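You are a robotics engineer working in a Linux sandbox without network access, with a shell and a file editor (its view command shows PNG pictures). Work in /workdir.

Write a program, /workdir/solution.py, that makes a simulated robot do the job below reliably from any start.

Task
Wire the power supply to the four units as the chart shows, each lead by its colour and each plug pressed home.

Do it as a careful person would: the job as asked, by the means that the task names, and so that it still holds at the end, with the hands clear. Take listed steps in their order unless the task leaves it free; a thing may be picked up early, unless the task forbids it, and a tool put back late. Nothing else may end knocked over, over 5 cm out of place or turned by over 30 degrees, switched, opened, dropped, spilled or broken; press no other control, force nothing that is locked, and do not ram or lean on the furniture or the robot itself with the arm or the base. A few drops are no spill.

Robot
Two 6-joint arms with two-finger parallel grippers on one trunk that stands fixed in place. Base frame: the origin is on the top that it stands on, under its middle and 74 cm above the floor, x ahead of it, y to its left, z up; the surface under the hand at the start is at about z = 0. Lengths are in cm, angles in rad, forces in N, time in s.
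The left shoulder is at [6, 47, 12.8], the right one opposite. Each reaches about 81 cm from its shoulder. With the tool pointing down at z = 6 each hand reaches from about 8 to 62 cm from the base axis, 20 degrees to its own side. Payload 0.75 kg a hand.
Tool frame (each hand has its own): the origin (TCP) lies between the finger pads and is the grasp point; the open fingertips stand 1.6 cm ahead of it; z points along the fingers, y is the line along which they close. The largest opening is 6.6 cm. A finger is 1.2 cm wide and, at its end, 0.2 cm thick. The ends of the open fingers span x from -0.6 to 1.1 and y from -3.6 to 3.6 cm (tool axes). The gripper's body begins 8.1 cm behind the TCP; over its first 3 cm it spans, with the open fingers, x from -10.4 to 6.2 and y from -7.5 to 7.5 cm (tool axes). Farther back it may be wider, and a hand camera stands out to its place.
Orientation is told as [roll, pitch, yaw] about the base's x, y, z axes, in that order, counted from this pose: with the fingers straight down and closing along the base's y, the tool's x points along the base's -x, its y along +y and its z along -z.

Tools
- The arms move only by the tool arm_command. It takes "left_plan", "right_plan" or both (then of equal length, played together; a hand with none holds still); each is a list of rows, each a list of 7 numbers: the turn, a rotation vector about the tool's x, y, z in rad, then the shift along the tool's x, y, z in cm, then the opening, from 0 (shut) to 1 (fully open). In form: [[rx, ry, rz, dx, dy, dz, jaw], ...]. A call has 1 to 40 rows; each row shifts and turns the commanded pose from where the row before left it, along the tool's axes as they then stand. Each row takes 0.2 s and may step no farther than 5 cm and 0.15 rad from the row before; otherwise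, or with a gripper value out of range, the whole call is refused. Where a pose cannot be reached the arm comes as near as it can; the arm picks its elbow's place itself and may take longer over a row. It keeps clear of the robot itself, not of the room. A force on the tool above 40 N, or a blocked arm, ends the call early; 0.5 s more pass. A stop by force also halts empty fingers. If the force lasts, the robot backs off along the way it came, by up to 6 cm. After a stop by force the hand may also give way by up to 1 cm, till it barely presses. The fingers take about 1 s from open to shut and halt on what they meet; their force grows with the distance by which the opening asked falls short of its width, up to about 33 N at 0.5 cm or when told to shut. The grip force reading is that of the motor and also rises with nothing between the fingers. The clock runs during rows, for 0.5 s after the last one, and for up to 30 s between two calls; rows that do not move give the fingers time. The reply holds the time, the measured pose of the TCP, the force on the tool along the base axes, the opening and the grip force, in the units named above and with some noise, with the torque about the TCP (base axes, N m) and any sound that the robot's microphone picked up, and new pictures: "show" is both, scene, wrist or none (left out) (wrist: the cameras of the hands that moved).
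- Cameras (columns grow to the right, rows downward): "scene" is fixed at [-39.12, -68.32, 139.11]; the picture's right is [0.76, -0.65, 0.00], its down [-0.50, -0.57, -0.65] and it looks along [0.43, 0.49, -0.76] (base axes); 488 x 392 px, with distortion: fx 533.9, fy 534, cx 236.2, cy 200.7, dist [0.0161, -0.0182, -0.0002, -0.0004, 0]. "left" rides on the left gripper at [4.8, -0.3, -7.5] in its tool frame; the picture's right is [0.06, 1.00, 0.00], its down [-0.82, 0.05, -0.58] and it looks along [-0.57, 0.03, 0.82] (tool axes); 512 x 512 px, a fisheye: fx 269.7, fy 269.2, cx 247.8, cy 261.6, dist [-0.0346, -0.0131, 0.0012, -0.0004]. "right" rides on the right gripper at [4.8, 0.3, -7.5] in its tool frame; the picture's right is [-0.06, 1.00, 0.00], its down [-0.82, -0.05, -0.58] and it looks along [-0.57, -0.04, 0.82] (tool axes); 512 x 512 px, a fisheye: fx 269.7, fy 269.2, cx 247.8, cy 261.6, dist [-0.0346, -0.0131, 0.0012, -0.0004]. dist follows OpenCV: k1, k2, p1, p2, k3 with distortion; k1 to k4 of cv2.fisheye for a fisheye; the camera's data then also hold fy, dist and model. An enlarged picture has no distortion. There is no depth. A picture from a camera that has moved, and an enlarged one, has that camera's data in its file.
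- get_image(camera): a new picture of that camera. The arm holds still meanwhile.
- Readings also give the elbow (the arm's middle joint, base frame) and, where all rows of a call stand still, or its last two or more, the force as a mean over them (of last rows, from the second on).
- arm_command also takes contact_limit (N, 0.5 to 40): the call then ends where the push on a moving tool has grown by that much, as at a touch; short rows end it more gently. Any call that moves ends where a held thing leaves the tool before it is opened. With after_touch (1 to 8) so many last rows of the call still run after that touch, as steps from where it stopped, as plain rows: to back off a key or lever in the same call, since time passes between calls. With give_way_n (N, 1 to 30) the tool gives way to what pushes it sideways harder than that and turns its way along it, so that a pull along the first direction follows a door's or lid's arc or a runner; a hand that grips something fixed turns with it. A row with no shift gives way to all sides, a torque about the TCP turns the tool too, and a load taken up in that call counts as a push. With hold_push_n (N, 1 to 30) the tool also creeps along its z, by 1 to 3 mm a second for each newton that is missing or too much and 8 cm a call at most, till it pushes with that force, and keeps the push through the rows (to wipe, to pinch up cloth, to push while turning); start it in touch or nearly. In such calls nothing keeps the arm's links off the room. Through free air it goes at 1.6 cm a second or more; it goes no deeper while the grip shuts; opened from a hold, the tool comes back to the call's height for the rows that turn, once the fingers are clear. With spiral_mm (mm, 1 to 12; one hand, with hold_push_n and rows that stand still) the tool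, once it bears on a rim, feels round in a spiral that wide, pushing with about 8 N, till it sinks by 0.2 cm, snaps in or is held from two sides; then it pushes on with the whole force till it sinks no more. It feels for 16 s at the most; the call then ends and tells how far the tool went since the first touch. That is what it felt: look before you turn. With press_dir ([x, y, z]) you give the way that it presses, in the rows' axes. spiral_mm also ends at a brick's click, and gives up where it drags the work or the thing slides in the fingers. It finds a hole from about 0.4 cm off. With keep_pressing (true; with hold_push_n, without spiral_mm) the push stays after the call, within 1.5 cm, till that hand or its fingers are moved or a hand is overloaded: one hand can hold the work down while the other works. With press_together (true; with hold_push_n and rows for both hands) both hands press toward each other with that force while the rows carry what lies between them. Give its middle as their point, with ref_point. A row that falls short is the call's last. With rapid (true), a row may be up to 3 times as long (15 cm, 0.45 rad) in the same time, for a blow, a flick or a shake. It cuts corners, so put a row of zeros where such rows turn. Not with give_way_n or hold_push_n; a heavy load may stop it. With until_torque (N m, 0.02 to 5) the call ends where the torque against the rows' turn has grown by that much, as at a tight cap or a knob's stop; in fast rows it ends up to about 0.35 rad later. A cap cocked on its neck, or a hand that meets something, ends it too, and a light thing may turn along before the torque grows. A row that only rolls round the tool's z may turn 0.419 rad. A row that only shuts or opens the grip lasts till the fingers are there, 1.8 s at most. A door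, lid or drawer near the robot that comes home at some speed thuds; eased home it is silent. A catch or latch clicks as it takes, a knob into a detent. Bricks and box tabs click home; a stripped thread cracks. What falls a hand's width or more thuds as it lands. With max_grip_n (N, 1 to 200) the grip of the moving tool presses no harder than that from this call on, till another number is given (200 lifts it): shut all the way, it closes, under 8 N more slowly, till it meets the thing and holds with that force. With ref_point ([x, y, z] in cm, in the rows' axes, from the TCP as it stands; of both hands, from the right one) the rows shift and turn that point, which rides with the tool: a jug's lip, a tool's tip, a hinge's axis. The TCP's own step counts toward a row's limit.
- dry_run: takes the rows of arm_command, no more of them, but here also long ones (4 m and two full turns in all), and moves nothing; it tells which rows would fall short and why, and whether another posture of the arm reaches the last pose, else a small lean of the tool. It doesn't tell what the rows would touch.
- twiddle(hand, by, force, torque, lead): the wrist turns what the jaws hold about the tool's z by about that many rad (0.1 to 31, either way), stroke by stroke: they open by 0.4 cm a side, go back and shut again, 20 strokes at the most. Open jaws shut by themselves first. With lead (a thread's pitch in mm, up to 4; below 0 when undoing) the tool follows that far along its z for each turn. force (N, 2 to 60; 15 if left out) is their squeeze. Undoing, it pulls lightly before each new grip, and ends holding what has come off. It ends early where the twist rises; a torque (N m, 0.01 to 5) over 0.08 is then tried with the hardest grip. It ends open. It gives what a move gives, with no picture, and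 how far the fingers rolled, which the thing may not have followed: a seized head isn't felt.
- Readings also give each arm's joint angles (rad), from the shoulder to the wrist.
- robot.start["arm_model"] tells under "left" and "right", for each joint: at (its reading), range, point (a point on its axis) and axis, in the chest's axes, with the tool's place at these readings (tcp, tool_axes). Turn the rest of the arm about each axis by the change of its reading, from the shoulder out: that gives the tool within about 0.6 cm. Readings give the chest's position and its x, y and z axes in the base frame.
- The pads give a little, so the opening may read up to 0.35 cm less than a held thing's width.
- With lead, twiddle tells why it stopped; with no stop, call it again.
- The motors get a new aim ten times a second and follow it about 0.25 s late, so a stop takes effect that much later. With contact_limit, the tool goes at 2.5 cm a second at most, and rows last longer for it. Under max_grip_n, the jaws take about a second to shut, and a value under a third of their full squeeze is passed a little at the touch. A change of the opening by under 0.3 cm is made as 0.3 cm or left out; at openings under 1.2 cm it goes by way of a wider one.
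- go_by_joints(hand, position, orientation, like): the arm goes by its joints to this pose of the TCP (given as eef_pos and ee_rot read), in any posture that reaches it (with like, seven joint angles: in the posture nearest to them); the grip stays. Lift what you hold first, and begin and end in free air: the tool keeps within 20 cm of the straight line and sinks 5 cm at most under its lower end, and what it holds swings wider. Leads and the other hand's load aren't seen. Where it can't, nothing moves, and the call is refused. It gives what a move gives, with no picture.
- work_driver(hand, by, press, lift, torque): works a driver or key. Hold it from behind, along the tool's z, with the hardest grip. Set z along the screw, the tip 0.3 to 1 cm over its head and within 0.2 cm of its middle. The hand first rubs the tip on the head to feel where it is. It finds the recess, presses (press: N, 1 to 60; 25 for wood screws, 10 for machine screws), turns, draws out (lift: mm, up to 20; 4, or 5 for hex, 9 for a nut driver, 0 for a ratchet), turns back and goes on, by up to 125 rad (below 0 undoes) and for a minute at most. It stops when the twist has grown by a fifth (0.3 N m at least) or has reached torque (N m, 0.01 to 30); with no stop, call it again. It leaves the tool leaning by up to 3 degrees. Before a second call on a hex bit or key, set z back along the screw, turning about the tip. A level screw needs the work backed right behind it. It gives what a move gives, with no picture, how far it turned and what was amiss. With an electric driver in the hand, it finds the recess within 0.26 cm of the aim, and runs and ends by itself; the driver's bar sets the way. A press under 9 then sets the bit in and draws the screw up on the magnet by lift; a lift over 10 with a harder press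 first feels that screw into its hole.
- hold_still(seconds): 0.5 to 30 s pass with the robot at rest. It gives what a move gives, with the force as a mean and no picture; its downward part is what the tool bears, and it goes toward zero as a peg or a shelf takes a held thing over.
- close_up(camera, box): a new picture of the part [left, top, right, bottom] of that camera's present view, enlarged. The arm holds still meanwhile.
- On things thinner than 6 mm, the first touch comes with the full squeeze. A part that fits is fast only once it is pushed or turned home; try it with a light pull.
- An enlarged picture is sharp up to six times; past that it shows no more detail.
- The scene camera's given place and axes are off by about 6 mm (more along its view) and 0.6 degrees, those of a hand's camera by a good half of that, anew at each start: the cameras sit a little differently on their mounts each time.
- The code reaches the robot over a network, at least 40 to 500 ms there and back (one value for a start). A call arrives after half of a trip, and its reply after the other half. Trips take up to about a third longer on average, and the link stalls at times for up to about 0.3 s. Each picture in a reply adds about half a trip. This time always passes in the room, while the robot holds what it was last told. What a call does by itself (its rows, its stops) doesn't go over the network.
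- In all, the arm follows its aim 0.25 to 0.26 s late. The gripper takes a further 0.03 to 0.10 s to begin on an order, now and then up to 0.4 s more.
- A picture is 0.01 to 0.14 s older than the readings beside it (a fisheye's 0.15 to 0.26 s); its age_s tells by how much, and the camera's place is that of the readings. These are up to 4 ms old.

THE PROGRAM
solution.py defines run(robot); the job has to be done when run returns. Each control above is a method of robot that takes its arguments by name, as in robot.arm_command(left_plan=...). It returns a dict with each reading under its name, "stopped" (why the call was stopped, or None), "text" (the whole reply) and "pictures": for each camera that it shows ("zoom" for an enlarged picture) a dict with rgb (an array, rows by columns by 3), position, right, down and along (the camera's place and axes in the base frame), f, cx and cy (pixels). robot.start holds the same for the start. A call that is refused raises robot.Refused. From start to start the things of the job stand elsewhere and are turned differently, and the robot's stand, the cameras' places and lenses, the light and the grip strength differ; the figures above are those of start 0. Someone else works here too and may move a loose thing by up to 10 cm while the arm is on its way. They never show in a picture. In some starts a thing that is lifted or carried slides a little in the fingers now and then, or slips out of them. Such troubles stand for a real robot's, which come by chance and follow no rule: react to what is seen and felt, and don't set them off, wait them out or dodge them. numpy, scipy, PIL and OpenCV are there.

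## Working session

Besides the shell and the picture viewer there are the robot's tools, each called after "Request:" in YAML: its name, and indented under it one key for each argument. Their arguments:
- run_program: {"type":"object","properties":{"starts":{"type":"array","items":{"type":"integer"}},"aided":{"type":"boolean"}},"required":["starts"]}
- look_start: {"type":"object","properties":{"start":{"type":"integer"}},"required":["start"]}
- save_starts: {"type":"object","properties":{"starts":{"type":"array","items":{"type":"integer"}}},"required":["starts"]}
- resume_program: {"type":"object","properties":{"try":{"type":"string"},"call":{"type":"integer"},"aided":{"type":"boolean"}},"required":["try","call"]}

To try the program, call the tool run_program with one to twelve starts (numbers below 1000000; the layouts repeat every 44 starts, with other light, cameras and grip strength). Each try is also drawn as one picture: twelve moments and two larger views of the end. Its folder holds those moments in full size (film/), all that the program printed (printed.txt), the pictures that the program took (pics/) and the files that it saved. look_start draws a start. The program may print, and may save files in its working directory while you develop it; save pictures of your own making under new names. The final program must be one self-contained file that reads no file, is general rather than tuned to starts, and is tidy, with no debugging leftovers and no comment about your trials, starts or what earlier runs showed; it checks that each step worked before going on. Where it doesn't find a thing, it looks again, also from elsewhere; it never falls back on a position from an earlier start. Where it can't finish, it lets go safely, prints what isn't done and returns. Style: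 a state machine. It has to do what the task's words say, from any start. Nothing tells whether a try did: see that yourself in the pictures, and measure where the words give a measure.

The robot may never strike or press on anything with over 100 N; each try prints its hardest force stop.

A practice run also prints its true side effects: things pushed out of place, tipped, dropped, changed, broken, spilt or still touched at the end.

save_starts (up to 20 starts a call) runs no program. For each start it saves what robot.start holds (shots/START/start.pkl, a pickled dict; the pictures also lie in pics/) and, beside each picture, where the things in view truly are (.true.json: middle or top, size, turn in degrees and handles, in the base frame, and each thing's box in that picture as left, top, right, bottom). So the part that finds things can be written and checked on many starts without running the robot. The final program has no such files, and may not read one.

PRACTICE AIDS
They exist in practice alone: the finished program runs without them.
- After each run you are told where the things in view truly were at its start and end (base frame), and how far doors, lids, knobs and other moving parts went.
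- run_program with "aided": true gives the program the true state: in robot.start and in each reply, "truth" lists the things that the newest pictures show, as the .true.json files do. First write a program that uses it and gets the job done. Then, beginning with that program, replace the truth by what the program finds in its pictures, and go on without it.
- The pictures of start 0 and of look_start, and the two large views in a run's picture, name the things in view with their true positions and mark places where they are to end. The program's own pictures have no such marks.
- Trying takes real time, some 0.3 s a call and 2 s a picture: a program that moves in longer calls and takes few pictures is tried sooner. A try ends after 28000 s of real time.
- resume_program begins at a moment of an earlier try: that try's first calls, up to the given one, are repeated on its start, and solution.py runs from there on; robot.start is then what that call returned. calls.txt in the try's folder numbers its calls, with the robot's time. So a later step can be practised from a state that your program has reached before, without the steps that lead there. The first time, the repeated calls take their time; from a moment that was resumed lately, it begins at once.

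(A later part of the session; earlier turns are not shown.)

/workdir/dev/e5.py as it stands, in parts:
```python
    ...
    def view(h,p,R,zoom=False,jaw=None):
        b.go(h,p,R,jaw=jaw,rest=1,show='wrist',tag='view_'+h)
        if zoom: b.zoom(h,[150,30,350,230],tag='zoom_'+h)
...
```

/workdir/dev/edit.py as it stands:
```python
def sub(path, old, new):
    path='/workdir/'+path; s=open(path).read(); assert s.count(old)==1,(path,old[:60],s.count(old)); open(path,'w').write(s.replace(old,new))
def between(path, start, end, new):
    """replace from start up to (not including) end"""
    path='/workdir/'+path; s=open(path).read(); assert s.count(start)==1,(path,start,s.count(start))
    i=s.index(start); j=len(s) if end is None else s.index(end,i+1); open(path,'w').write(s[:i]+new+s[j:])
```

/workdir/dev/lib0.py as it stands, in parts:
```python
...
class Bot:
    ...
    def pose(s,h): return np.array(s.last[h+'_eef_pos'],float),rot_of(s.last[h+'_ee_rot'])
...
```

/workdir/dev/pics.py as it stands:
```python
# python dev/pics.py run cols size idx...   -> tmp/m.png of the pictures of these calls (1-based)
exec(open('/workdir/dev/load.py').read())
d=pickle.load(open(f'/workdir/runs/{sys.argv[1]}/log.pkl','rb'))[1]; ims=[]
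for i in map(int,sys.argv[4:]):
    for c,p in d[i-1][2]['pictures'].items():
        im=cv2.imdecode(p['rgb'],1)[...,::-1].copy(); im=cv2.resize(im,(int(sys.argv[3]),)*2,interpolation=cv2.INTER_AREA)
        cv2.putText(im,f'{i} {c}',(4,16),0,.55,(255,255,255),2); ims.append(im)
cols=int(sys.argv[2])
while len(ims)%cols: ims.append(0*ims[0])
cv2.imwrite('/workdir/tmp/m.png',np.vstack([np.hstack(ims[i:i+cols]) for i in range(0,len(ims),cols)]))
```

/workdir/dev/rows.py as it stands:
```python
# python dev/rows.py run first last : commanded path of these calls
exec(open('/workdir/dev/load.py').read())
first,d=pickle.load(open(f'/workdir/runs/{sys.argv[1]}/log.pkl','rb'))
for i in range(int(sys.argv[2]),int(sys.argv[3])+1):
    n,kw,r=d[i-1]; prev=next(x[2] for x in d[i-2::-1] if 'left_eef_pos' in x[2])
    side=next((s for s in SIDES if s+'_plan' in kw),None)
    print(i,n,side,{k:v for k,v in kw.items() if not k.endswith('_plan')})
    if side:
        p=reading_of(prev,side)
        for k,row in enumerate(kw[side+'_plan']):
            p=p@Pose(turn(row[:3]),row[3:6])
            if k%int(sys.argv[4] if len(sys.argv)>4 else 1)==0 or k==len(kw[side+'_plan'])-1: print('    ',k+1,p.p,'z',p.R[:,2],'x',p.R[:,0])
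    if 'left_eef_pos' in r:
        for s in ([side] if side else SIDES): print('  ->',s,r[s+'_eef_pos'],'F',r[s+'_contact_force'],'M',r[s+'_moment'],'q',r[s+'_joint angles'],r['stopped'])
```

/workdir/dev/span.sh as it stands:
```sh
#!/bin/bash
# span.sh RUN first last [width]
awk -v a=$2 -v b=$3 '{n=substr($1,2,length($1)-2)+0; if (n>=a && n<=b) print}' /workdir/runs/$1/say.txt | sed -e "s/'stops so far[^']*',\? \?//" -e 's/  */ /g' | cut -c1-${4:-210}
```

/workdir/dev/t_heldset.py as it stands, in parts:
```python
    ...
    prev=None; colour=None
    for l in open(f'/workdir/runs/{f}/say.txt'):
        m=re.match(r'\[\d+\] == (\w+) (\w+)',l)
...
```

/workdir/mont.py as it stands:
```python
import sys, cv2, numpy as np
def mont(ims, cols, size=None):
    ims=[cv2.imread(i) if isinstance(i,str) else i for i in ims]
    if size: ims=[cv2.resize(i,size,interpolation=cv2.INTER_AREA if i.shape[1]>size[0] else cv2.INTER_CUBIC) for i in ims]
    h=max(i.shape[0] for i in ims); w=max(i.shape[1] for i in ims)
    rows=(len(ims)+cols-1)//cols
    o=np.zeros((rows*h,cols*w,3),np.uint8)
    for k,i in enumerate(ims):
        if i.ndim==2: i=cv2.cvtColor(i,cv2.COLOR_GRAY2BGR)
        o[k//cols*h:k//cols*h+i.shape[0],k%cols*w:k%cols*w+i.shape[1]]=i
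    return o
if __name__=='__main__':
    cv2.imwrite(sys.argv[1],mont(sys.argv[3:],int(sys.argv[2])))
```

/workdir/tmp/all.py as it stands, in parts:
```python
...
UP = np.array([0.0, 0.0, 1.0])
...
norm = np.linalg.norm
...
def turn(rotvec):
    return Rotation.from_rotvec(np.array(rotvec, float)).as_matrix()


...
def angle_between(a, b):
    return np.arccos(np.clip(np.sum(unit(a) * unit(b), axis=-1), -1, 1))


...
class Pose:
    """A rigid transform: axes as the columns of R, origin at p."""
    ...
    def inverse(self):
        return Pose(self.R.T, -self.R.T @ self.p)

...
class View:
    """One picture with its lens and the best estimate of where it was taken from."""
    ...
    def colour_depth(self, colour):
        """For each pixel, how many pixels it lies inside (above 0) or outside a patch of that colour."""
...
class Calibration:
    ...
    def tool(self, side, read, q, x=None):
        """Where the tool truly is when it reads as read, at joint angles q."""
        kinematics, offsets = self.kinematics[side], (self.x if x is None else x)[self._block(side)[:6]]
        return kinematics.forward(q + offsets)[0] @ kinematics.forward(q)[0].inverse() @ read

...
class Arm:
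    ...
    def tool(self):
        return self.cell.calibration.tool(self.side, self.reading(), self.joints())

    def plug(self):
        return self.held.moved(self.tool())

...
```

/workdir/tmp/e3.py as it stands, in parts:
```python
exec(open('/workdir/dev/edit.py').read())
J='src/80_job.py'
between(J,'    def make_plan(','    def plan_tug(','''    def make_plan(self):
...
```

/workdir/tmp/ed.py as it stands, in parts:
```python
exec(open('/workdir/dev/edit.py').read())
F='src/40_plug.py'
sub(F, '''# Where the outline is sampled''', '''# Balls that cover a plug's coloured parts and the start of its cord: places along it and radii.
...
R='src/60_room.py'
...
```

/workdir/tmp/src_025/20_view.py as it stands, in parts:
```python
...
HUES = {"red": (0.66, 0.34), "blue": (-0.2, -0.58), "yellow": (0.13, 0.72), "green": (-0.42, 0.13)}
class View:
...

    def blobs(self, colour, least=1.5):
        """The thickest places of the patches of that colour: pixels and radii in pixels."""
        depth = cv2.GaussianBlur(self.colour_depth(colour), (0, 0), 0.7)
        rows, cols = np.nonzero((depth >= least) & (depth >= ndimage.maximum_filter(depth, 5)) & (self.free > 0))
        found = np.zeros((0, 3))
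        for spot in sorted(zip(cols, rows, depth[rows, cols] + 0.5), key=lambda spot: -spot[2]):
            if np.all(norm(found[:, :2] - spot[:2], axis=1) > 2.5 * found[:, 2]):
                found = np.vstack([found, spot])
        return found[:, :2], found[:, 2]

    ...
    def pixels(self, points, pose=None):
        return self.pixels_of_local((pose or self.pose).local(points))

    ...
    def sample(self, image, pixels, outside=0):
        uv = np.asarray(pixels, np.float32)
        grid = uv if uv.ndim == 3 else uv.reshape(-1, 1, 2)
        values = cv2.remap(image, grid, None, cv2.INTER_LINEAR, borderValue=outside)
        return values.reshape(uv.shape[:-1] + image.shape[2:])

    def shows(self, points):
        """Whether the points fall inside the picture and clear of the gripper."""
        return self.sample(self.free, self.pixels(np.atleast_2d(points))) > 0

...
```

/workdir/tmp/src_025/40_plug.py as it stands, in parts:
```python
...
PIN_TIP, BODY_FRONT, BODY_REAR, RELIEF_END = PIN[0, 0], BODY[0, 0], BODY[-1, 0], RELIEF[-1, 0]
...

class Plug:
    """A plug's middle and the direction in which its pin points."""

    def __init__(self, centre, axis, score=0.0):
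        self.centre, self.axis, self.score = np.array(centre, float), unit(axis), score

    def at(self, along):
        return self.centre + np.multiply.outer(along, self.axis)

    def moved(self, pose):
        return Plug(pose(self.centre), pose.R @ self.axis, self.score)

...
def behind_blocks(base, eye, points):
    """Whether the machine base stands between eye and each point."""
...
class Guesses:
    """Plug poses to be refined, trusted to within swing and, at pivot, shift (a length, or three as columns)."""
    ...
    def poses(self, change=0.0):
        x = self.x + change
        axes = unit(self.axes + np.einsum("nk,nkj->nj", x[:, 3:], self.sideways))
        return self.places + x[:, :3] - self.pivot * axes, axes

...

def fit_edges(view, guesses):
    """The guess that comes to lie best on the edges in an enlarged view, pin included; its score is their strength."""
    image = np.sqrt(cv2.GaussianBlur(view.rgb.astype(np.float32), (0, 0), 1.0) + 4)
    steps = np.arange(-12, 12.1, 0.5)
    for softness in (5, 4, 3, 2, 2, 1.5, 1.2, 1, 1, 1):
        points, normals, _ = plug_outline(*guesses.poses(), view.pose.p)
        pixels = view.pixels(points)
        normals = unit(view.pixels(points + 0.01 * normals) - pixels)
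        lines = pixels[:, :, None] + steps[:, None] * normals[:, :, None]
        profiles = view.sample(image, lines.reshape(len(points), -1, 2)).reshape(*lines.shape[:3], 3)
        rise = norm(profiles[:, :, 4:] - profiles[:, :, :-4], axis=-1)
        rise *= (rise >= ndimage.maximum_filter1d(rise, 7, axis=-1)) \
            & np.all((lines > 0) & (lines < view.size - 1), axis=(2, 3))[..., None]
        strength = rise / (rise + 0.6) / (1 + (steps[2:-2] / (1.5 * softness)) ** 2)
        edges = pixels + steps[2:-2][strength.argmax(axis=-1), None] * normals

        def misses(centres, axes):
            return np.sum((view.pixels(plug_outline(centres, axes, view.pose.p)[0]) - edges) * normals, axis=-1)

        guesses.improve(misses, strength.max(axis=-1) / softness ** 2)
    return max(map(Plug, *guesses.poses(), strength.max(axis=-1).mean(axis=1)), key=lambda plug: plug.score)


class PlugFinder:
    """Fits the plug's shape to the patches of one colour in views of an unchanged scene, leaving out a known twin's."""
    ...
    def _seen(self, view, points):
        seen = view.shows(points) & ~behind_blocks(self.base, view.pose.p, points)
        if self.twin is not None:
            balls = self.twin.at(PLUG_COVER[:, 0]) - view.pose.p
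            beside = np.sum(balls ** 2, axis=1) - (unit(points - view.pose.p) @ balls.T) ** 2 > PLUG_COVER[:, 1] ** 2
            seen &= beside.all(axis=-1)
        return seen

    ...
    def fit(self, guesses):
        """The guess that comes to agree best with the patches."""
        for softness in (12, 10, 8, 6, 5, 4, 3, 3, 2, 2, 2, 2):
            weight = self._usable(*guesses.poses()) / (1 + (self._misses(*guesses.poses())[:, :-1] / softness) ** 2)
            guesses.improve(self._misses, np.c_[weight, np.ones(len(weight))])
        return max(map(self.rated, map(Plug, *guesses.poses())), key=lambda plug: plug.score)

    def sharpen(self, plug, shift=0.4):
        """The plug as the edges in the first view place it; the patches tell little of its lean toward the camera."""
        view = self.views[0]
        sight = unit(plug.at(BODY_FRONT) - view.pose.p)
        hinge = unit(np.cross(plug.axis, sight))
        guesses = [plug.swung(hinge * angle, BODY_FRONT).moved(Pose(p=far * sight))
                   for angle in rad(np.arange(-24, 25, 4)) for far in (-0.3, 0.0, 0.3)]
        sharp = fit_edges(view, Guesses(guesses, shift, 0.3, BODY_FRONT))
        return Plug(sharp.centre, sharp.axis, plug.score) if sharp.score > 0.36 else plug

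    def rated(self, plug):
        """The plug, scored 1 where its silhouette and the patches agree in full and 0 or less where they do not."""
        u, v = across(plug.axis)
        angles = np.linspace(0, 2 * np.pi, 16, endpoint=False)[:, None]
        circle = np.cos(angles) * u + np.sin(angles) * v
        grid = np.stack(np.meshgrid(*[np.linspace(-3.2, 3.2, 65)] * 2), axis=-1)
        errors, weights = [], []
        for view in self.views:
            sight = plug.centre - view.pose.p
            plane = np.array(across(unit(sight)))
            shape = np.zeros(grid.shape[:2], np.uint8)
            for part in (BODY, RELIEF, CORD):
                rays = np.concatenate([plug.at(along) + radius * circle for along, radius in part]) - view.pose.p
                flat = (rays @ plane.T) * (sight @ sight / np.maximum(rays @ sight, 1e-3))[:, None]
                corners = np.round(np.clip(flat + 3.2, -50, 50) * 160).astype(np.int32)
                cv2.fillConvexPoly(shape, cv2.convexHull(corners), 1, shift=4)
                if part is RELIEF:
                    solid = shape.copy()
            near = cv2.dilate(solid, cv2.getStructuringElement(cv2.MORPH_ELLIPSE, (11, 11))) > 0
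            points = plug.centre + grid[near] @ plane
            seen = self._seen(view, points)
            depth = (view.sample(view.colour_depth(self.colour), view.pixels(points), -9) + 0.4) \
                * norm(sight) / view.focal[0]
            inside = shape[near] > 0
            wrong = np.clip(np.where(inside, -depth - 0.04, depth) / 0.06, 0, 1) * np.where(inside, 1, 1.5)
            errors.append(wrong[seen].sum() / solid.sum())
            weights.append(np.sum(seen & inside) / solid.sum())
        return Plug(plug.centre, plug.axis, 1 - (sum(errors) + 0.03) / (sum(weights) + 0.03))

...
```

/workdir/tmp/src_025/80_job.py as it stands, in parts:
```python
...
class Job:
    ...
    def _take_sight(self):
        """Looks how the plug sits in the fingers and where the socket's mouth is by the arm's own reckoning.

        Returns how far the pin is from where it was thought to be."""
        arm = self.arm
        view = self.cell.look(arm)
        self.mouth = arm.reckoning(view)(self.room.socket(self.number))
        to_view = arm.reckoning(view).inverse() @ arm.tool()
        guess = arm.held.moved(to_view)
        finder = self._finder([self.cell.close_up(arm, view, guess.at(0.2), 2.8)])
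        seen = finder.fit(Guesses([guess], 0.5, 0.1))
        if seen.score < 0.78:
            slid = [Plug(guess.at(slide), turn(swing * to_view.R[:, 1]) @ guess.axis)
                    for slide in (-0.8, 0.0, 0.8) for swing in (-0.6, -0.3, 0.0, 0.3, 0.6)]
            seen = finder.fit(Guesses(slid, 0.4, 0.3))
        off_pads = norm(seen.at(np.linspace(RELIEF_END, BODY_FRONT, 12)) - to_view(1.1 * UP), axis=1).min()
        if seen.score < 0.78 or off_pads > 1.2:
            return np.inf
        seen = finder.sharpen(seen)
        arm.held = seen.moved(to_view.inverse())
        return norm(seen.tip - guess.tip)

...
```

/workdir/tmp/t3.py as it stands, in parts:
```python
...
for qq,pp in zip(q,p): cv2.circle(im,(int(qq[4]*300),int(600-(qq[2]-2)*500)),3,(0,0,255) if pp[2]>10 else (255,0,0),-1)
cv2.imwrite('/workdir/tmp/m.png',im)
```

```bash
cd /workdir && cat > dev/t_heldeval.py <<'EOF'
exec(open('/workdir/dev/load.py').read())
for a in sys.argv[2:]: exec(a)
S=pickle.load(open('/workdir/tmp/heldset.pkl','rb')); res=[]
for s in S:
    v=View(dict(s['pic'],rgb=cv2.imdecode(s['pic']['rgb'],1)),Pose(*s['mount']),s['opening'],s['light']); v.pose=Pose(*s['pose']); to_view=Pose(*s['to_view'])
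    if s['k']==0: held=Plug(*s['picked'])
    guess=held.moved(to_view); finder=PlugFinder([v],s['colour'],Pose(*s['base']))
    seen=finder.held(guess,to_view)
    if seen is None: res.append((s['run'],s['i'],np.nan,np.nan,0,s['truth'][1])); continue
    held=seen.moved(to_view.inverse())
    res.append((s['run'],s['i'],np.degrees(angle_between(seen.axis,-UP))-s['truth'][1],norm(seen.centre-s['truth'][0]) if s['marks'] else 0,seen.score,s['truth'][1]))
e=np.array([r[2:4] for r in res],float)
print('none',np.isnan(e[:,0]).sum(),'tilt',np.nanpercentile(abs(e[:,0]),[50,80,90,95,100]),'pos',np.nanpercentile(e[:,1],[50,80,90,95,100]))
for r in res:
    if not abs(r[2])<6 or r[3]>0.35: print(r[0],r[1],np.array(r[2:]))
EOF
cat > /tmp/e.py <<'EOF'
exec(open('/workdir/dev/edit.py').read())
sub('src/40_plug.py','''    def rated(self, plug):''','''    def held(self, guess, tool):
        """The plug between the fingers of the tool, where it may have slid or swung; None if it does not show."""
        seen = self.fit(Guesses([guess], 0.5, 0.1))
        if seen.score < 0.78:
            slid = [Plug(guess.at(slide), turn(swing * tool.R[:, 1]) @ guess.axis)
                    for slide in (-0.8, 0.0, 0.8) for swing in (-0.6, -0.3, 0.0, 0.3, 0.6)]
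            seen = self.fit(Guesses(slid, 0.4, 0.3))
        off_pads = norm(seen.at(np.linspace(RELIEF_END, BODY_FRONT, 12)) - tool(1.1 * UP), axis=1).min()
        return self.sharpen(seen) if seen.score > 0.78 and off_pads < 1.2 else None

    def rated(self, plug):''')
between('src/80_job.py','''        seen = finder.fit(Guesses([guess], 0.5, 0.1))''','''        arm.held = seen.moved(to_view.inverse())''','''        seen = finder.held(guess, to_view)
        if seen is None:
            return np.inf
''')
EOF
python /tmp/e.py; time python dev/t_heldeval.py x
```

```text
none 11 tilt [ 0.75  1.72  3.5  11.59 61.68] pos [0.39 0.51 0.57 0.64 1.74]
025_start6 130 [3.42 0.43 0.79 0.  ]
025_start6 302 [-25.08   0.55   0.8   44.  ]
025_start6 328 [8.02 0.42 0.97 2.  ]
025_start6 331 [ 3.85  0.49  0.92 11.  ]
025_start6 334 [27.04  0.63  0.96  3.  ]
025_start6 467 [nan nan  0.  2.]
025_start6 470 [4.38 0.41 0.94 2.  ]
025_start7 143 [-1.37  0.54  0.9   2.  ]
025_start7 146 [-0.77  0.62  0.94  2.  ]
025_start7 179 [1.12 0.56 0.9  3.  ]
025_start7 182 [0.6  0.59 0.92 1.  ]
025_start7 263 [-1.33  0.65  0.84  3.  ]
025_start7 266 [-1.57  0.65  0.87  2.  ]
025_start7 336 [-0.84  0.81  0.96  3.  ]
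025_start7 371 [-0.41  0.72  0.97  2.  ]
025_start7 374 [-0.28  0.63  0.97  1.  ]
025_start7 440 [-0.52  0.66  0.97  4.  ]
025_start7 443 [0.17 0.73 0.97 1.  ]
025_start7 478 [0.05 0.64 0.96 7.  ]
025_start10 144 [0.71 0.36 0.93 1.  ]
025_start10 147 [0.08 0.52 0.92 1.  ]
025_start10 242 [-1.43  0.46  0.96  3.  ]
025_start10 383 [-0.46  0.39  0.96  2.  ]
025_start10 419 [-1.35  0.36  0.97  2.  ]
025_start13 387 [-2.42  0.36  0.87  3.  ]
025_start13 425 [2.1  0.46 0.96 3.  ]
025_start13 428 [-0.12  0.45  0.96  1.  ]
025_start13 468 [-0.65  0.42  0.97  2.  ]
025_start13 471 [-0.84  0.45  0.97  1.  ]
025_start13 508 [-0.02  0.42  0.97  3.  ]
025_start13 511 [-0.85  0.52  0.97  1.  ]
022_start0 109 [-1.24  0.61  0.9   2.  ]
022_start0 112 [0.69 0.54 0.89 1.  ]
022_start0 187 [-1.13  0.43  0.86  2.  ]
022_start0 190 [-1.33  0.56  0.91  2.  ]
022_start0 217 [-0.9   0.46  0.96  7.  ]
022_start0 319 [-0.88  0.43  0.97  3.  ]
022_start0 322 [0.62 0.47 0.97 0.  ]
022_start0 351 [0.13 0.44 0.97 1.  ]
022_start0 354 [1.16 0.4  0.97 0.  ]
022_start0 447 [0.68 0.37 0.96 0.  ]
022_start0 495 [-0.    0.38  0.95  2.  ]
022_start0 498 [-0.55  0.4   0.95  1.  ]
022_start0 529 [0.24 0.39 0.94 1.  ]
022_start0 638 [0.47 0.4  0.97 1.  ]
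022_start0 641 [-0.34  0.4   0.97  1.  ]
022_start0 714 [-0.57  0.6   0.91  2.  ]
022_start0 717 [-0.55  0.39  0.92  1.  ]
022_start0 754 [11.57  0.6   0.93  1.  ]
022_start0 757 [-3.29  0.51  0.96 17.  ]
022_start0 797 [nan nan  0.  2.]
022_start0 803 [nan nan  0.  4.]
022_start3 496 [22.43  0.15  0.95  1.  ]
022_start3 499 [-13.12   0.     0.95  23.  ]
022_start3 683 [nan nan  0.  1.]
022_start3 686 [nan nan  0.  1.]
022_start3 733 [19.92  0.37  0.95  2.  ]
022_start3 736 [11.12  0.    0.96 24.  ]
022_start3 770 [-3.56  0.46  0.96 15.  ]
022_start3 773 [11.59  0.69  0.95 10.  ]
022_start3 837 [-11.52   0.25   0.96  14.  ]
022_start4 62 [-0.52  0.54  0.91  2.  ]
022_start4 65 [-1.61  0.48  0.91  2.  ]
022_start4 111 [-0.52  0.48  0.96  3.  ]
022_start4 114 [0.23 0.5  0.97 1.  ]
022_start4 153 [-0.05  0.37  0.93  2.  ]
022_start4 156 [2.04 0.5  0.87 0.  ]
022_start4 232 [-0.5   0.46  0.94  1.  ]
022_start4 235 [-0.81  0.48  0.94  1.  ]
022_start4 371 [-0.42  0.4   0.93  1.  ]
022_start4 374 [0.88 0.42 0.96 0.  ]
022_start4 405 [-0.4   0.48  0.93  4.  ]
022_start4 408 [0.19 0.41 0.91 2.  ]
022_start4 483 [-0.33  0.42  0.97  1.  ]
022_start4 486 [-0.5   0.46  0.97  1.  ]
022_start4 552 [-0.46  0.43  0.96  2.  ]
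022_start4 555 [-0.15  0.48  0.95  1.  ]
022_start4 645 [0.16 0.47 0.94 3.  ]
022_start4 677 [0.47 0.46 0.96 2.  ]
022_start9 54 [-0.53  0.37  0.92  1.  ]
022_start9 98 [-1.42  0.41  0.97  3.  ]
022_start9 101 [-1.1   0.4   0.97  2.  ]
022_start9 170 [-1.43  0.36  0.95  5.  ]
022_start9 173 [-1.06  0.48  0.95  2.  ]
022_start9 202 [-1.29  0.35  0.96  4.  ]
022_start9 205 [-1.25  0.4   0.95  3.  ]
022_start9 270 [-0.38  0.42  0.97  3.  ]
022_start9 273 [-0.61  0.51  0.97  1.  ]
022_start9 305 [0.05 0.4  0.97 2.  ]
022_start9 308 [-0.67  0.45  0.97  1.  ]
022_start9 352 [-1.84  0.37  0.95  2.  ]
022_start9 355 [-0.09  0.48  0.94  2.  ]
022_start9 392 [-0.92  0.37  0.94  3.  ]
022_start9 488 [27.64  0.9   0.91  2.  ]
022_start9 491 [-13.92   0.     0.95  30.  ]
022_start9 494 [-1.75  0.45  0.95 15.  ]
022_start9 587 [9.4  1.74 0.87 5.  ]
022_start9 590 [nan nan  0.  6.]
022_start9 593 [nan nan  0.  6.]
022_start9 641 [0.57 0.37 0.96 1.  ]
022_start9 644 [0.68 0.42 0.96 1.  ]
022_start9 673 [1.09 0.4  0.96 3.  ]
022_start9 676 [-1.59  0.39  0.95  2.  ]
022_start15 53 [-1.64  0.55  0.94  2.  ]
022_start15 56 [-1.26  0.54  0.97  2.  ]
022_start15 97 [-0.54  0.57  0.97  2.  ]
022_start15 100 [0.16 0.56 0.97 1.  ]
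022_start15 141 [-0.77  0.57  0.95  1.  ]
022_start15 144 [-0.34  0.57  0.95  1.  ]
022_start15 179 [0.32 0.53 0.97 1.  ]
022_start15 182 [0.57 0.54 0.97 1.  ]
022_start15 224 [-0.19  0.45  0.96  1.  ]
022_start15 227 [-0.47  0.52  0.96  1.  ]
022_start15 265 [0.39 0.48 0.96 1.  ]
022_start15 268 [-0.65  0.49  0.97  1.  ]
022_start15 309 [-0.02  0.43  0.96  1.  ]
022_start15 312 [0.44 0.44 0.95 0.  ]
022_start15 368 [0.75 0.62 0.95 2.  ]
022_start16 109 [nan nan  0.  4.]
022_start16 112 [nan nan  0.  4.]
022_start16 115 [nan nan  0.  4.]
022_start16 492 [nan nan  0.  3.]
022_start16 495 [61.68  0.    0.83  3.  ]
022_start16 498 [-16.48   0.52   0.95  51.  ]
real	0m38.979s
user	0m38.488s
sys	0m1.659s
```

```bash
cd /workdir && sed -i 's/ or r\[3\]>0.35: print/: print/' dev/t_heldeval.py && cat > dev/t_heldshow.py <<'EOF'
exec(open('/workdir/dev/load.py').read())
S=pickle.load(open('/workdir/tmp/heldset.pkl','rb')); ims=[]
for key in sys.argv[1:]:
    s=next(s for s in S if f"{s['run']}:{s['i']}"==key)
    v=View(dict(s['pic'],rgb=cv2.imdecode(s['pic']['rgb'],1)),Pose(*s['mount']),s['opening'],s['light'])
    im=v.rgb[...,::-1].copy(); im[np.abs(v.colour_depth(s['colour']))<.7]=(255,0,255)
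    im=cv2.resize(im,(300,300),interpolation=cv2.INTER_AREA); cv2.putText(im,key,(4,16),0,.5,(255,255,255),1); ims.append(im)
while len(ims)%5: ims.append(0*ims[0])
cv2.imwrite('/workdir/tmp/m.png',np.vstack([np.hstack(ims[i:i+5]) for i in range(0,len(ims),5)]))
EOF
python dev/t_heldshow.py 025_start6:467 022_start0:754 022_start0:797 022_start3:496 022_start3:683 022_start3:733 022_start3:773 022_start3:837 022_start9:488 022_start9:587 022_start9:590 022_start16:109 022_start16:492 022_start16:495 025_start6:130
```

```text
(no output)
```

View /workdir/tmp/m.png

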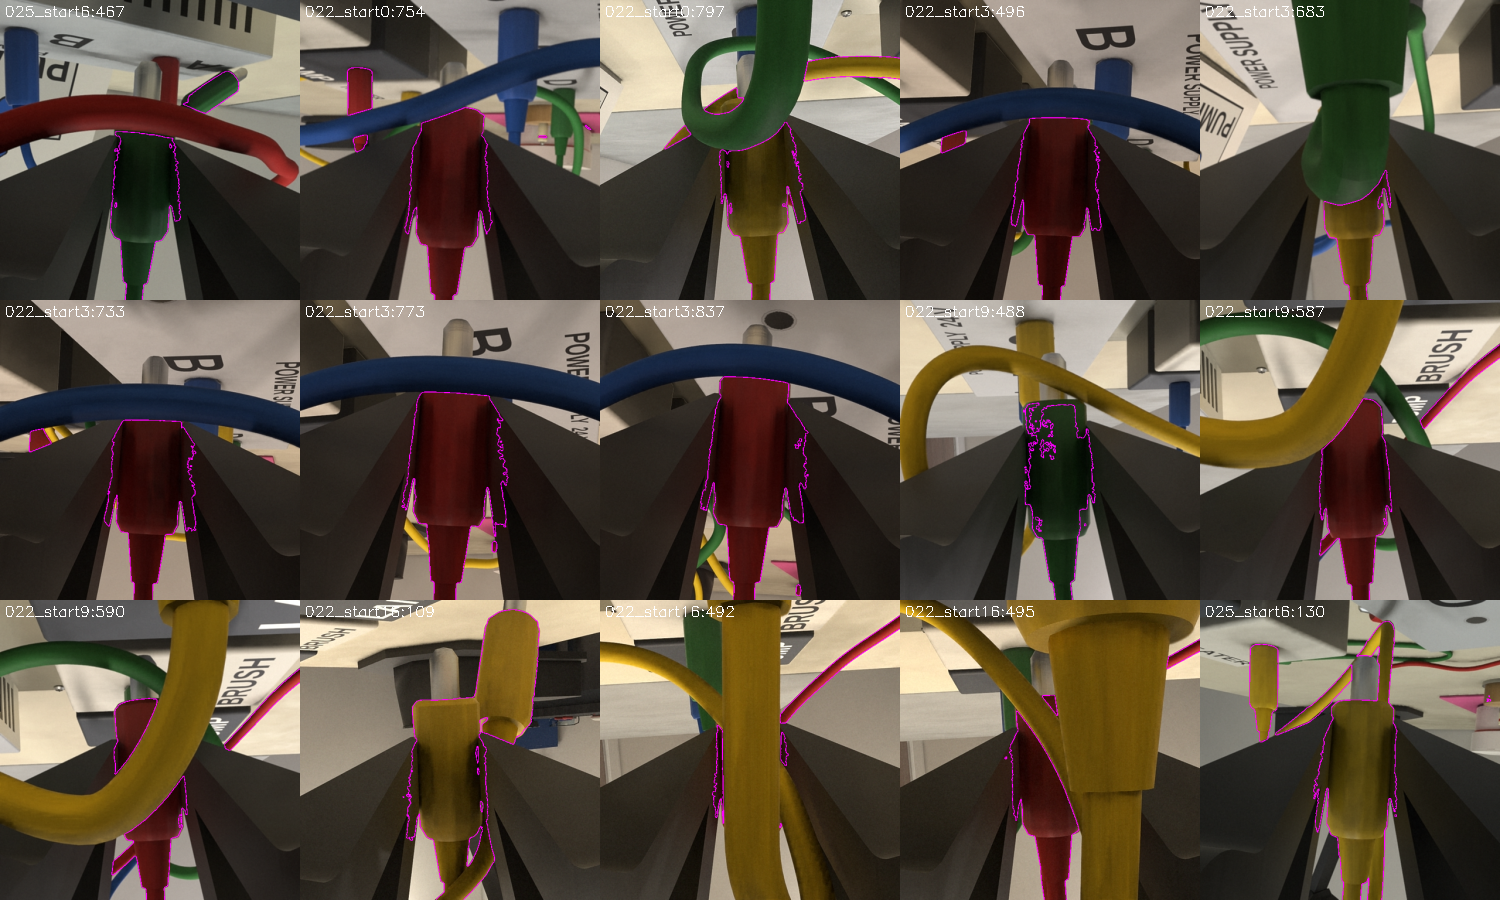

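```bash
cd /workdir && cat > /tmp/e.py <<'EOF'
exec(open('/workdir/dev/edit.py').read())
sub('src/20_view.py','''    def blobs(self, colour, least=1.5):''','''    def uncovered(self, colour, pixels):
        """Whether the pixels are clear of the leads of the other colours, which may hide this one."""
        return np.all([self.sample(self.colour_depth(other), pixels, -9) < (0 if self.fisheye else -3)
                       for other in HUES if other != colour], axis=0)

    def blobs(self, colour, least=1.5):''')
sub('src/40_plug.py','''def fit_edges(view, guesses):
    """The guess that comes to lie best on the edges in an enlarged view, pin included; its score is their strength."""''','''def fit_edges(view, colour, guesses):
    """The guesses as they come to lie on the edges in an enlarged view, pin included, scored by their strength."""''')
sub('src/40_plug.py','''        rise *= (rise >= ndimage.maximum_filter1d(rise, 7, axis=-1)) \\
            & np.all((lines > 0) & (lines < view.size - 1), axis=(2, 3))[..., None]
''','''        clear = view.uncovered(colour, lines.reshape(len(points), -1, 2)).reshape(lines.shape[:3])[..., 2:-2]
        rise *= (rise >= ndimage.maximum_filter1d(rise, 7, axis=-1)) & clear \\
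            & np.all((lines > 0) & (lines < view.size - 1), axis=(2, 3))[..., None]
''')
sub('src/40_plug.py','''    return max(map(Plug, *guesses.poses(), strength.max(axis=-1).mean(axis=1)), key=lambda plug: plug.score)''','''    scores = np.where(view.uncovered(colour, pixels), strength.max(axis=-1), HIDDEN[0]).mean(axis=1)
    return map(Plug, *guesses.poses(), scores)''')
sub('src/40_plug.py','''        sharp = fit_edges(view, Guesses(guesses, shift, 0.3, BODY_FRONT))''','''        sharp = max(fit_edges(view, self.colour, Guesses(guesses, shift, 0.3, BODY_FRONT)),
                    key=lambda fit: fit.score - HIDDEN[1] * angle_between(fit.axis, plug.axis))''')
sub('src/40_plug.py','''        seen = view.shows(points) & ~behind_blocks(self.base, view.pose.p, points)
''','''        seen = view.shows(points) & view.uncovered(self.colour, view.pixels(points)) \\
            & ~behind_blocks(self.base, view.pose.p, points)
''')
sub('src/40_plug.py','''class Plug:
''','''HIDDEN = [0.45, 0.1]
class Plug:
''')
EOF
python /tmp/e.py; (python dev/t_heldeval.py x > /tmp/a.txt &  python dev/t_heldeval.py x "HIDDEN[1]=0.25" > /tmp/b.txt; wait); cat /tmp/a.txt /tmp/b.txt
```

```text
none 4 tilt [ 0.65  1.6   2.2   2.84 10.9 ] pos [0.36 0.48 0.56 0.62 1.6 ]
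025_start6 130 [6.82 0.44 0.79 0.  ]
022_start0 797 [10.9   0.    0.93  2.  ]
022_start16 109 [nan nan  0.  4.]
022_start16 112 [nan nan  0.  4.]
022_start16 115 [nan nan  0.  4.]
022_start16 492 [nan nan  0.  3.]
none 4 tilt [0.66 1.6  2.18 2.7  6.82] pos [0.36 0.48 0.56 0.62 1.6 ]
025_start6 130 [6.82 0.44 0.79 0.  ]
022_start16 109 [nan nan  0.  4.]
022_start16 112 [nan nan  0.  4.]
022_start16 115 [nan nan  0.  4.]
022_start16 492 [nan nan  0.  3.]
```

```bash
cd /workdir && grep -H "traced" runs/02[0-5]*/say.txt | sed 's/runs\///; s/\/say.txt//' | cut -c1-120; cat dev/t_hook.py | head -40
```

```text
021_start0:[42]   traced 3333331233333220000000023333 under 9 foot 1.5
021_start0:[142]   traced 3333320000121222233332333313 under 4 foot -1.6
021_start1:[40]   traced 3333333333333333333333333333 under 0 foot -6.6
021_start13:[41]   traced 3333300000000000333333333333 under 11 foot 1.1
021_start13:[99]   traced 3333333333332221000000000023 under 11 foot 2.1
021_start13:[153]   traced 3333333333333221000000000033 under 10 foot 1.3
021_start13:[207]   traced 3333333333333321000000000023 under 11 foot 2.2
021_start13:[260]   traced 3333333333333321000000000033 under 10 foot 2.0
021_start13:[315]   traced 3333333333333221000000000033 under 10 foot 2.1
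021_start19:[38]   traced 3333333333333333001333333333 under 3 foot -0.9
021_start19:[48]   traced 3333333331122000000023333333 under 8 foot 1.8
021_start2:[40]   traced 3333300000000000122222233333 under 12 foot 2.2
021_start5:[40]   traced 3333332000000022233333333333 under 8 foot 0.9
021_start8:[38]   traced 3333333220000000000000333333 under 14 foot 2.3
022_start0:[42]   traced 3333330333333320000000003333 under 9 foot 1.5
022_start0:[140]   traced 3333331001222223333333323333 under 3 foot -1.5
022_start0:[400]   traced 3333333333333333333333323332 under 0 foot -2.3
022_start1:[40]   traced 3333333333333333333333333333 under 0 foot -6.6
022_start1:[227]   traced 3333333333333332222222111101 under 0 foot 1.8
022_start1:[564]   traced 3333333333333333333333333333 under 0 foot 1.5
022_start1:[588]   traced 3333333333333333333333322222 under 0 foot 1.5
022_start1:[612]   traced 3333333333333222111112223333 under 0 foot 1.1
022_start1:[633]   traced 3333333333333322222222222222 under 0 foot 1.1
022_start1:[654]   traced 3333333333333211111222222222 under 0 foot 1.4
022_start1:[701]   traced 3333333333333333323222222222 under 0 foot 0.7
022_start10:[38]   traced 3333333300001101333333333333 under 4 foot -1.1
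022_start13:[41]   traced 3333333333320000000000233333 under 12 foot 0.9
022_start13:[82]   traced 3333333333310000000000133333 under 12 foot 1.1
022_start13:[123]   traced 3333333333310000000000033333 under 12 foot 0.9
022_start13:[164]   traced 3333333333310000000000233333 under 12 foot 1.2
022_start13:[174]   traced 3333333333320000000000033333 under 12 foot 1.5
022_start13:[184]   traced 3333333333320000000000033333 under 12 foot 1.5
022_start13:[264]   traced 3333333333310000000000033333 under 13 foot 1.0
022_start13:[274]   traced 3333333333310000000000233333 under 12 foot 1.2
022_start13:[611]   traced 3333333333320000000000233333 under 12 foot 1.0
022_start13:[621]   traced 3333300000000000333333333333 under 11 foot 1.2
022_start13:[631]   traced 3333300000000000333333333333 under 11 foot 0.9
022_start13:[641]   traced 3333300000000000233333333333 under 11 foot 1.0
022_start13:[651]   traced 3333300000000000333333333333 under 12 foot 1.2
022_start13:[661]   traced 3333300000000000333333333333 under 11 foot 1.0
022_start13:[671]   traced 3333300000000000333333333333 under 11 foot 1.0
022_start13:[681]   traced 3333300000000000333333333333 under 12 foot 1.3
022_start16:[87]   traced 3333333333333333333333333333 under 0 foot -3.4
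022_start16:[180]   traced 3333333333333333333333223333 under 0 foot -4.7
022_start3:[42]   traced 3333333220033333333333333333 under 2 foot -1.0
022_start3:[264]   traced 3333100000000000000000133333 under 19 foot -2.0
022_start3:[567]   traced 2333333333332222233222222222 under 0 foot -7.1
022_start3:[618]   traced 3333333333333221222222222111 under 0 foot 0.3
022_start4:[40]   traced 3333333333333333333322210333 under 2 foot -1.5
022_start4:[582]   traced 3333333322223333333333333333 under 0 foot -2.6
022_start6:[294]   traced 3333333333333333333333333333 under 0 foot -11.0
022_start6:[294]   traced 3333333333333333333333333333 under 0 foot -11.2
022_start7:[40]   traced 3333333333333333332221000333 under 3 foot -1.0
022_start7:[309]   traced 3333333333111112233333333333 under 0 foot -17.7
022_start7:[710]   traced 3333333333333333333333333333 under 0 foot 1.1
022_start7:[803]   traced 3333333333333333333322233322 under 0 foot -7.1
022_start8:[38]   traced 3333333220000000000000333333 under 13 foot 2.3
022_start8:[203]   traced 3333333333333333333333333333 under 0 foot -16.2
022_start8:[203]   traced 3333333333333333333333333333 under 0 foot -16.2
022_start8:[284]   traced 3333333333333333333333333333 under 0 foot -15.9
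022_start8:[284]   traced 3333333333333333333333333333 under 0 foot -16.4
022_start8:[303]   traced 3333333333221111333333333333 under 0 foot -14.1
022_start8:[303]   traced 3333333333311112233333333333 under 0 foot -14.0
022_start8:[671]   traced 3333333333333333333333333333 under 0 foot -16.8
022_start8:[671]   traced 3332333333333333333333333333 under 0 foot -16.7
022_start8:[692]   traced 3333333333333333333333333333 under 0 foot -16.8
022_start8:[692]   traced 3331333333333333333333333313 under 0 foot -16.9
022_start8:[711]   traced 3333333333322222333333333233 under 0 foot -16.8
022_start8:[711]   traced 3333333333333222233333333313 under 0 foot -16.9
022_start8:[732]   traced 3333333333233333333333333333 under 0 foot -17.0
022_start8:[732]   traced 3331333333322333333333333323 under 0 foot -17.3
022_start9:[452]   traced 3233333333333333333333333333 under 0 foot -4.7
025_start10:[38]   traced 3333333300001101233333333333 under 4 foot -1.0
025_start13:[41]   traced 3333300000000000333333333333 under 11 foot 1.4
025_start13:[98]   traced 3333333333333000000000002333 under 12 foot 1.0
025_start13:[164]   traced 3333333333333322000000000033 under 10 foot 1.6
025_start13:[225]   traced 3333333333333111000000000033 under 10 foot 2.0
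025_start13:[284]   traced 3333333333333310000000000233 under 12 foot 1.1
025_start6:[521]   traced 3333333333333333333322333322 under 0 foot -3.0
025_start7:[40]   traced 3322001333333333333333333333 under 4 foot -0.8
025_start7:[95]   traced 3333333333332223333333333333 under 0 foot -1.5
exec(open('/workdir/dev/t_feas.py').read().split("if __name__")[0])
for s in map(int,sys.argv[1:]):
    cell=world(s); room=cell.room; B=cell.calibration.base()
    for c in HUES:
        if len(room.loose[c])==2:
            run=cord_between(*room.loose[c]); d=max(cv2.pointPolygonTest(run[:,None,:2].astype(np.float32),f[:2].tolist(),True) for f in B(FEET))
            if d>-2.5: print(s,c,round(d,1))
        f=room.foot_within(cord_between(*room.loose[c]),1.3) if len(room.loose[c])==2 else None
        if f is not None:
            t0=time.time(); plans=Tactics(room,c,WIRING[c],f).freeing_plans()
            if not plans: print('    NONE'); continue
            p=min(plans,key=lambda p:p.cost)
            print('   ',len(plans),f'{p.cost:.1f}',p.side,round(np.degrees(p.grasp.angle)),B.local(p.plug.centre),'->',B.local(p.spot.centre),'lift',p.lift.side,p.lift.grip.R[:,2],f'{p.lift.cost:.1f} {time.time()-t0:.1f}s')
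```

```bash
cd /workdir && dev/span.sh 025_start6 493 538 215 | grep -v -E "note (blue|red|yellow)|nudge|bear"; python dev/rows.py 025_start6 522 534 3 | cut -c1-200; python dev/pics.py 025_start6 4 400 497 499 517 519 521 523
```

```text
[493] look left marks 7 tool [27.84 47.76 12.4 ] resid [ 0. -0.02 0.1 ]
[493] note green ['[37.64 33.07 5.85] ax[-0.19 0.86 -0.48] s0.88'] 1 TRUE [28.8, 23.1, 6.0] y122 t0 [37.6, 33.1, 5.8] y166 t58
[495] look left marks 10 tool [36.58 41.05 17.5 ] resid [ 0.04 -0.04 0.06]
[497] look left marks 9 tool [35.09 32.7 19.3 ] resid [ 0.01 0.01 -0.02]
[497] note green ['[37.68 33.02 5.72] ax[-0.16 0.86 -0.49] s0.89'] 1 TRUE [28.8, 23.1, 6.0] y122 t0 [37.6, 33.1, 5.8] y166 t58
[497] == make_plan green t=751 wall=2613
[497] plan left 44 cost 8.3 green [37.68 33.02 5.72] D 
[497] == pick green t=751 wall=2613
[499] loose [37.02 32.81 4.42] ax[ 0.07 1. -0.05] s0.75 inhand [-0.58 0.16 9.42] F 2.9 TRUE [28.8, 23.1, 6.0] y122 t0 [37.6, 33.1, 5.8] y166 t58
[499] !! SETBACK pick the green plug lies too close to something []
[499] == recover green t=758 wall=2627
[499] == choose_lead green t=758 wall=2627
[499] == find_plugs green t=758 wall=2627
[501] look left marks 13 tool [38.16 30.41 19.02] resid [ 0. -0. -0.]
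[503] look left marks 7 tool [34.57 39.58 17.86] resid [-0. -0. -0.]
[503] note green ['[37.67 33.05 5.82] ax[-0.16 0.84 -0.52] s0.98'] 1 TRUE [28.8, 23.1, 6.0] y122 t0 [37.6, 33.1, 5.8] y166 t58
[503] == make_plan green t=764 wall=2641
[503] plan left 44 cost 7.9 green [37.67 33.05 5.82] D 
[503] == pick green t=764 wall=2641
[505] !! SETBACK pick the green plug is not where it was []
[505] == recover green t=768 wall=2652
[505] == choose_lead green t=768 wall=2652
[505] == find_plugs green t=768 wall=2652
[507] look left marks 13 tool [38.26 30.37 19.17] resid [ 0. -0. -0.]
[509] look left marks 7 tool [34.61 39.67 18.14] resid [ 0. 0. -0.]
[509] note green ['[37.68 33.01 5.82] ax[-0.14 0.82 -0.56] s0.97'] 1 TRUE [28.8, 23.1, 6.0] y122 t0 [37.6, 33.1, 5.8] y166 t58
[509] == make_plan green t=774 wall=2664
[509] plan left 44 cost 7.8 green [37.68 33.01 5.82] D 
[509] == pick green t=774 wall=2664
[511] loose [37.32 31.72 4.12] ax[ 0.17 0.95 -0.25] s0.74 inhand [-1.43 0.67 9.16] F 1.3 TRUE [28.8, 23.1, 6.0] y122 t0 [37.6, 33.1, 5.8] y166 t58
[511] !! SETBACK pick the green plug lies too close to something []
[511] == recover green t=779 wall=2673
[511] == choose_lead green t=779 wall=2673
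[511] == find_plugs green t=779 wall=2673
[513] look left marks 12 tool [38.35 30.37 19.06] resid [-0.01 -0.02 -0.01]
[515] look left marks 7 tool [34.68 39.48 18.01] resid [-0.03 -0.09 -0.05]
[515] note green ['[37.69 33.09 5.92] ax[-0.15 0.81 -0.56] s0.97'] 1 TRUE [28.8, 23.1, 6.0] y122 t0 [37.6, 33.1, 5.8] y166 t58
[515] == make_plan green t=786 wall=2689
[515] == plan_tug green t=786 wall=2690
[517] look left marks 14 tool [34.93 35.85 23.08] resid [0.03 0.01 0.04]
[519] look left marks 11 tool [37.59 25.53 25.07] resid [ 0.01 0.02 -0.04]
[521] look left marks 15 tool [43.16 34.89 23.15] resid [ 0.03 0.01 -0.03]
[521] note green ['[37.66 33.04 5.8 ] ax[-0.14 0.81 -0.57] s0.85'] 1 TRUE [28.8, 23.1, 6.0] y122 t0 [37.6, 33.1, 5.8] y166 t58
[521] traced 3333333333333333333322333322 under 0 foot -3.0
[521] plan left -90 cost 11.6 green [37.66 33.04 5.8 ] [13.29 14.13 0.64] overhang 5.3 
[521] == pinch_cord green t=796 wall=2718
[523] look left marks 12 tool [37.36 33.15 14.69] resid [-0. -0. -0.]
[530] grip 0.0 0.26 [38.18 29.25 9.43]
[531] HEARD pop
[531] == relay green t=822 wall=2819
[536] relax [] [15.78 9.86 1.69] [1.1 0.2 6.8]
[537] grip 2.6 1.0 [15.92 10.09 1.66]
[538] == choose_lead green t=846 wall=3048
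[538] == inspect green t=846 wall=3048
522 arm_command left {}
     1 [42.82 34.83 22.63] z [-0.2  -0.29 -0.93] x [ 0.4   0.85 -0.35]
     4 [42.17 34.62 21.79] z [-0.17 -0.34 -0.93] x [-0.    0.94 -0.34]
     7 [41.54 34.41 20.97] z [-0.14 -0.37 -0.92] x [-0.41  0.87 -0.29]
     10 [40.9  34.21 20.15] z [-0.11 -0.41 -0.91] x [-0.74  0.64 -0.2 ]
     13 [40.28 34.   19.33] z [-0.07 -0.44 -0.89] x [-0.95  0.31 -0.08]
     16 [39.65 33.81 18.53] z [-0.03 -0.47 -0.88] x [-0.99 -0.07  0.08]
     19 [39.03 33.61 17.73] z [ 0.01 -0.49 -0.87] x [-0.87 -0.43  0.24]
     22 [38.41 33.41 16.93] z [ 0.05 -0.51 -0.86] x [-0.6  -0.7   0.39]
     25 [37.79 33.21 16.14] z [ 0.09 -0.53 -0.85] x [-0.23 -0.84  0.5 ]
     28 [37.18 33.01 15.35] z [ 0.13 -0.53 -0.84] x [ 0.18 -0.82  0.55]
     29 [37.08 32.98 15.22] z [ 0.14 -0.54 -0.83] x [ 0.25 -0.8   0.55]
  -> left [37.35, 33.13, 14.83] F [10.0, 0.5, 0.5] M [-0.04, 0.25, -0.21] q [0.108, -0.148, 0.0, 2.126, 0.644, 1.049, 1.665] None
523 get_image None {'camera': 'left'}
524 arm_command left {}
     1 [37.43 32.79 14.46] z [ 0.13 -0.54 -0.83] x [ 0.24 -0.8   0.55]
     4 [37.82 31.1  12.6 ] z [ 0.15 -0.54 -0.83] x [ 0.24 -0.79  0.56]
  -> left [37.8, 31.21, 13.3] F [1.5, 1.6, 3.6] M [0.08, 0.26, -0.25] q [0.169, -0.122, 0.0, 2.162, 0.693, 0.934, 1.651] None
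525 arm_command left {}
     1 [37.96 30.69 12.32] z [ 0.15 -0.55 -0.82] x [ 0.24 -0.79  0.57]
     2 [38.13 30.18 11.35] z [ 0.15 -0.54 -0.83] x [ 0.24 -0.79  0.56]
  -> left [38.08, 30.1, 11.43] F [1.9, 1.5, 5.4] M [0.05, 0.22, -0.17] q [0.204, -0.07, 0.0, 2.175, 0.717, 0.874, 1.627] None
526 arm_command left {}
     1 [38.33 29.53 10.34] z [ 0.15 -0.54 -0.83] x [ 0.24 -0.79  0.56]
  -> left [38.24, 29.49, 10.47] F [-1.5, 1.6, 6.4] M [0.07, 0.29, -0.24] q [0.222, -0.04, 0.0, 2.175, 0.731, 0.846, 1.623] None
527 arm_command left {}
     1 [38.24 29.38 10.17] z [ 0.14 -0.54 -0.83] x [ 0.24 -0.79  0.56]
  -> left [38.32, 29.21, 10.07] F [-1.8, 1.1, 6.4] M [-0.1, 0.31, -0.15] q [0.232, -0.028, 0.0, 2.175, 0.731, 0.834, 1.625] None
528 arm_command left {}
     1 [38.26 29.32  9.77] z [ 0.14 -0.54 -0.83] x [ 0.24 -0.79  0.56]
  -> left [38.34, 29.21, 9.85] F [0.2, -0.2, 6.9] M [0.01, 0.29, -0.24] q [0.232, -0.023, 0.0, 2.175, 0.733, 0.831, 1.625] None
529 arm_command left {}
     1 [38.29 29.31  9.59] z [ 0.14 -0.54 -0.83] x [ 0.24 -0.79  0.56]
  -> left [38.23, 29.32, 9.62] F [1.7, -0.2, 7.0] M [0.06, 0.31, -0.2] q [0.23, -0.021, 0.0, 2.183, 0.74, 0.824, 1.618] None
530 arm_command left {}
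     1 [38.23 29.32  9.62] z [ 0.14 -0.54 -0.83] x [ 0.24 -0.79  0.56]
  -> left [38.2, 29.24, 9.55] F [-1.5, -1.0, 5.1] M [-0.18, 0.27, -0.15] q [0.232, -0.021, 0.0, 2.187, 0.744, 0.82, 1.611] None
531 arm_command left {}
     1 [38.21 29.24 10.48] z [ 0.14 -0.54 -0.83] x [ 0.24 -0.79  0.56]
     4 [38.24 29.24 16.04] z [ 0.14 -0.54 -0.83] x [ 0.24 -0.79  0.56]
     6 [38.26 29.24 18.82] z [ 0.14 -0.54 -0.83] x [ 0.24 -0.79  0.56]
  -> left [38.12, 29.47, 17.53] F [1.0, -0.8, -6.8] M [0.08, -0.29, 0.09] q [0.232, -0.134, 0.0, 2.009, 0.585, 1.068, 1.861] None
532 arm_command left {}
     1 [37.72 29.43 17.77] z [ 0.09 -0.51 -0.86] x [ 0.24 -0.82  0.51]
     4 [36.04 28.19 17.8 ] z [ 0.03 -0.48 -0.87] x [-0.17 -0.86  0.47]
     7 [34.37 26.95 17.82] z [-0.01 -0.45 -0.89] x [-0.56 -0.74  0.38]
     10 [32.69 25.71 17.85] z [-0.05 -0.42 -0.91] x [-0.84 -0.47  0.27]
     13 [31.01 24.47 17.87] z [-0.09 -0.38 -0.92] x [-0.99 -0.1   0.14]
     16 [29.33 23.23 17.9 ] z [-0.12 -0.34 -0.93] x [-0.96  0.3   0.01]
     19 [27.65 21.99 17.92] z [-0.14 -0.29 -0.95] x [-0.76  0.65 -0.09]
     22 [25.97 20.75 17.94] z [-0.15 -0.24 -0.96] x [-0.43  0.89 -0.16]
     25 [24.28 19.51 17.97] z [-0.15 -0.2  -0.97] x [-0.02  0.98 -0.2 ]
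     28 [22.59 18.27 17.99] z [-0.15 -0.15 -0.98] x [ 0.39  0.9  -0.2 ]
     31 [20.91 17.03 18.01] z [-0.14 -0.11 -0.98] x [ 0.73  0.66 -0.17]
     34 [19.22 15.8  18.03] z [-0.12 -0.06 -0.99] x [ 0.94  0.31 -0.13]
     37 [17.53 14.56 18.05] z [-0.1  -0.03 -0.99] x [ 0.99 -0.1  -0.09]
     40 [15.84 13.31 18.07] z [-0.07  0.01 -1.  ] x [ 0.87 -0.5  -0.06]
  -> left [17.54, 14.76, 17.71] F [-0.4, 21.9, -11.5] M [-0.17, 0.07, 0.26] q [1.216, -0.005, 0.0, 1.751, 0.017, 1.45, -2.379] None
533 arm_command left {}
     1 [17.01 14.31 17.68] z [-0.03  0.06 -1.  ] x [ 0.83 -0.55 -0.05]
     4 [16.55 14.22 12.32] z [-0.02  0.06 -1.  ] x [ 0.76 -0.65 -0.05]
     6 [16.55 14.43  8.58] z [-0.02  0.06 -1.  ] x [ 0.76 -0.65 -0.05]
  -> left [15.86, 13.05, 9.48] F [3.7, 2.9, 5.2] M [0.39, -0.08, 0.06] q [1.29, 0.096, 0.0, 1.911, -0.003, 1.168, -2.599] None
534 arm_command left {}
     1 [15.97 12.84  8.86] z [-0.01  0.03 -1.  ] x [ 0.73 -0.68 -0.02]
     4 [16.64 11.58  5.16] z [-0.01  0.02 -1.  ] x [ 0.72 -0.69 -0.02]
     6 [16.97 10.95  3.3 ] z [-0.01  0.01 -1.  ] x [ 0.72 -0.7  -0.01]
  -> left [18.45, 12.46, 3.45] F [5.5, 19.6, 18.1] M [0.5, 0.02, 0.52] q [1.227, 0.239, 0.0, 1.937, -0.003, 1.005, -2.62] None
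```

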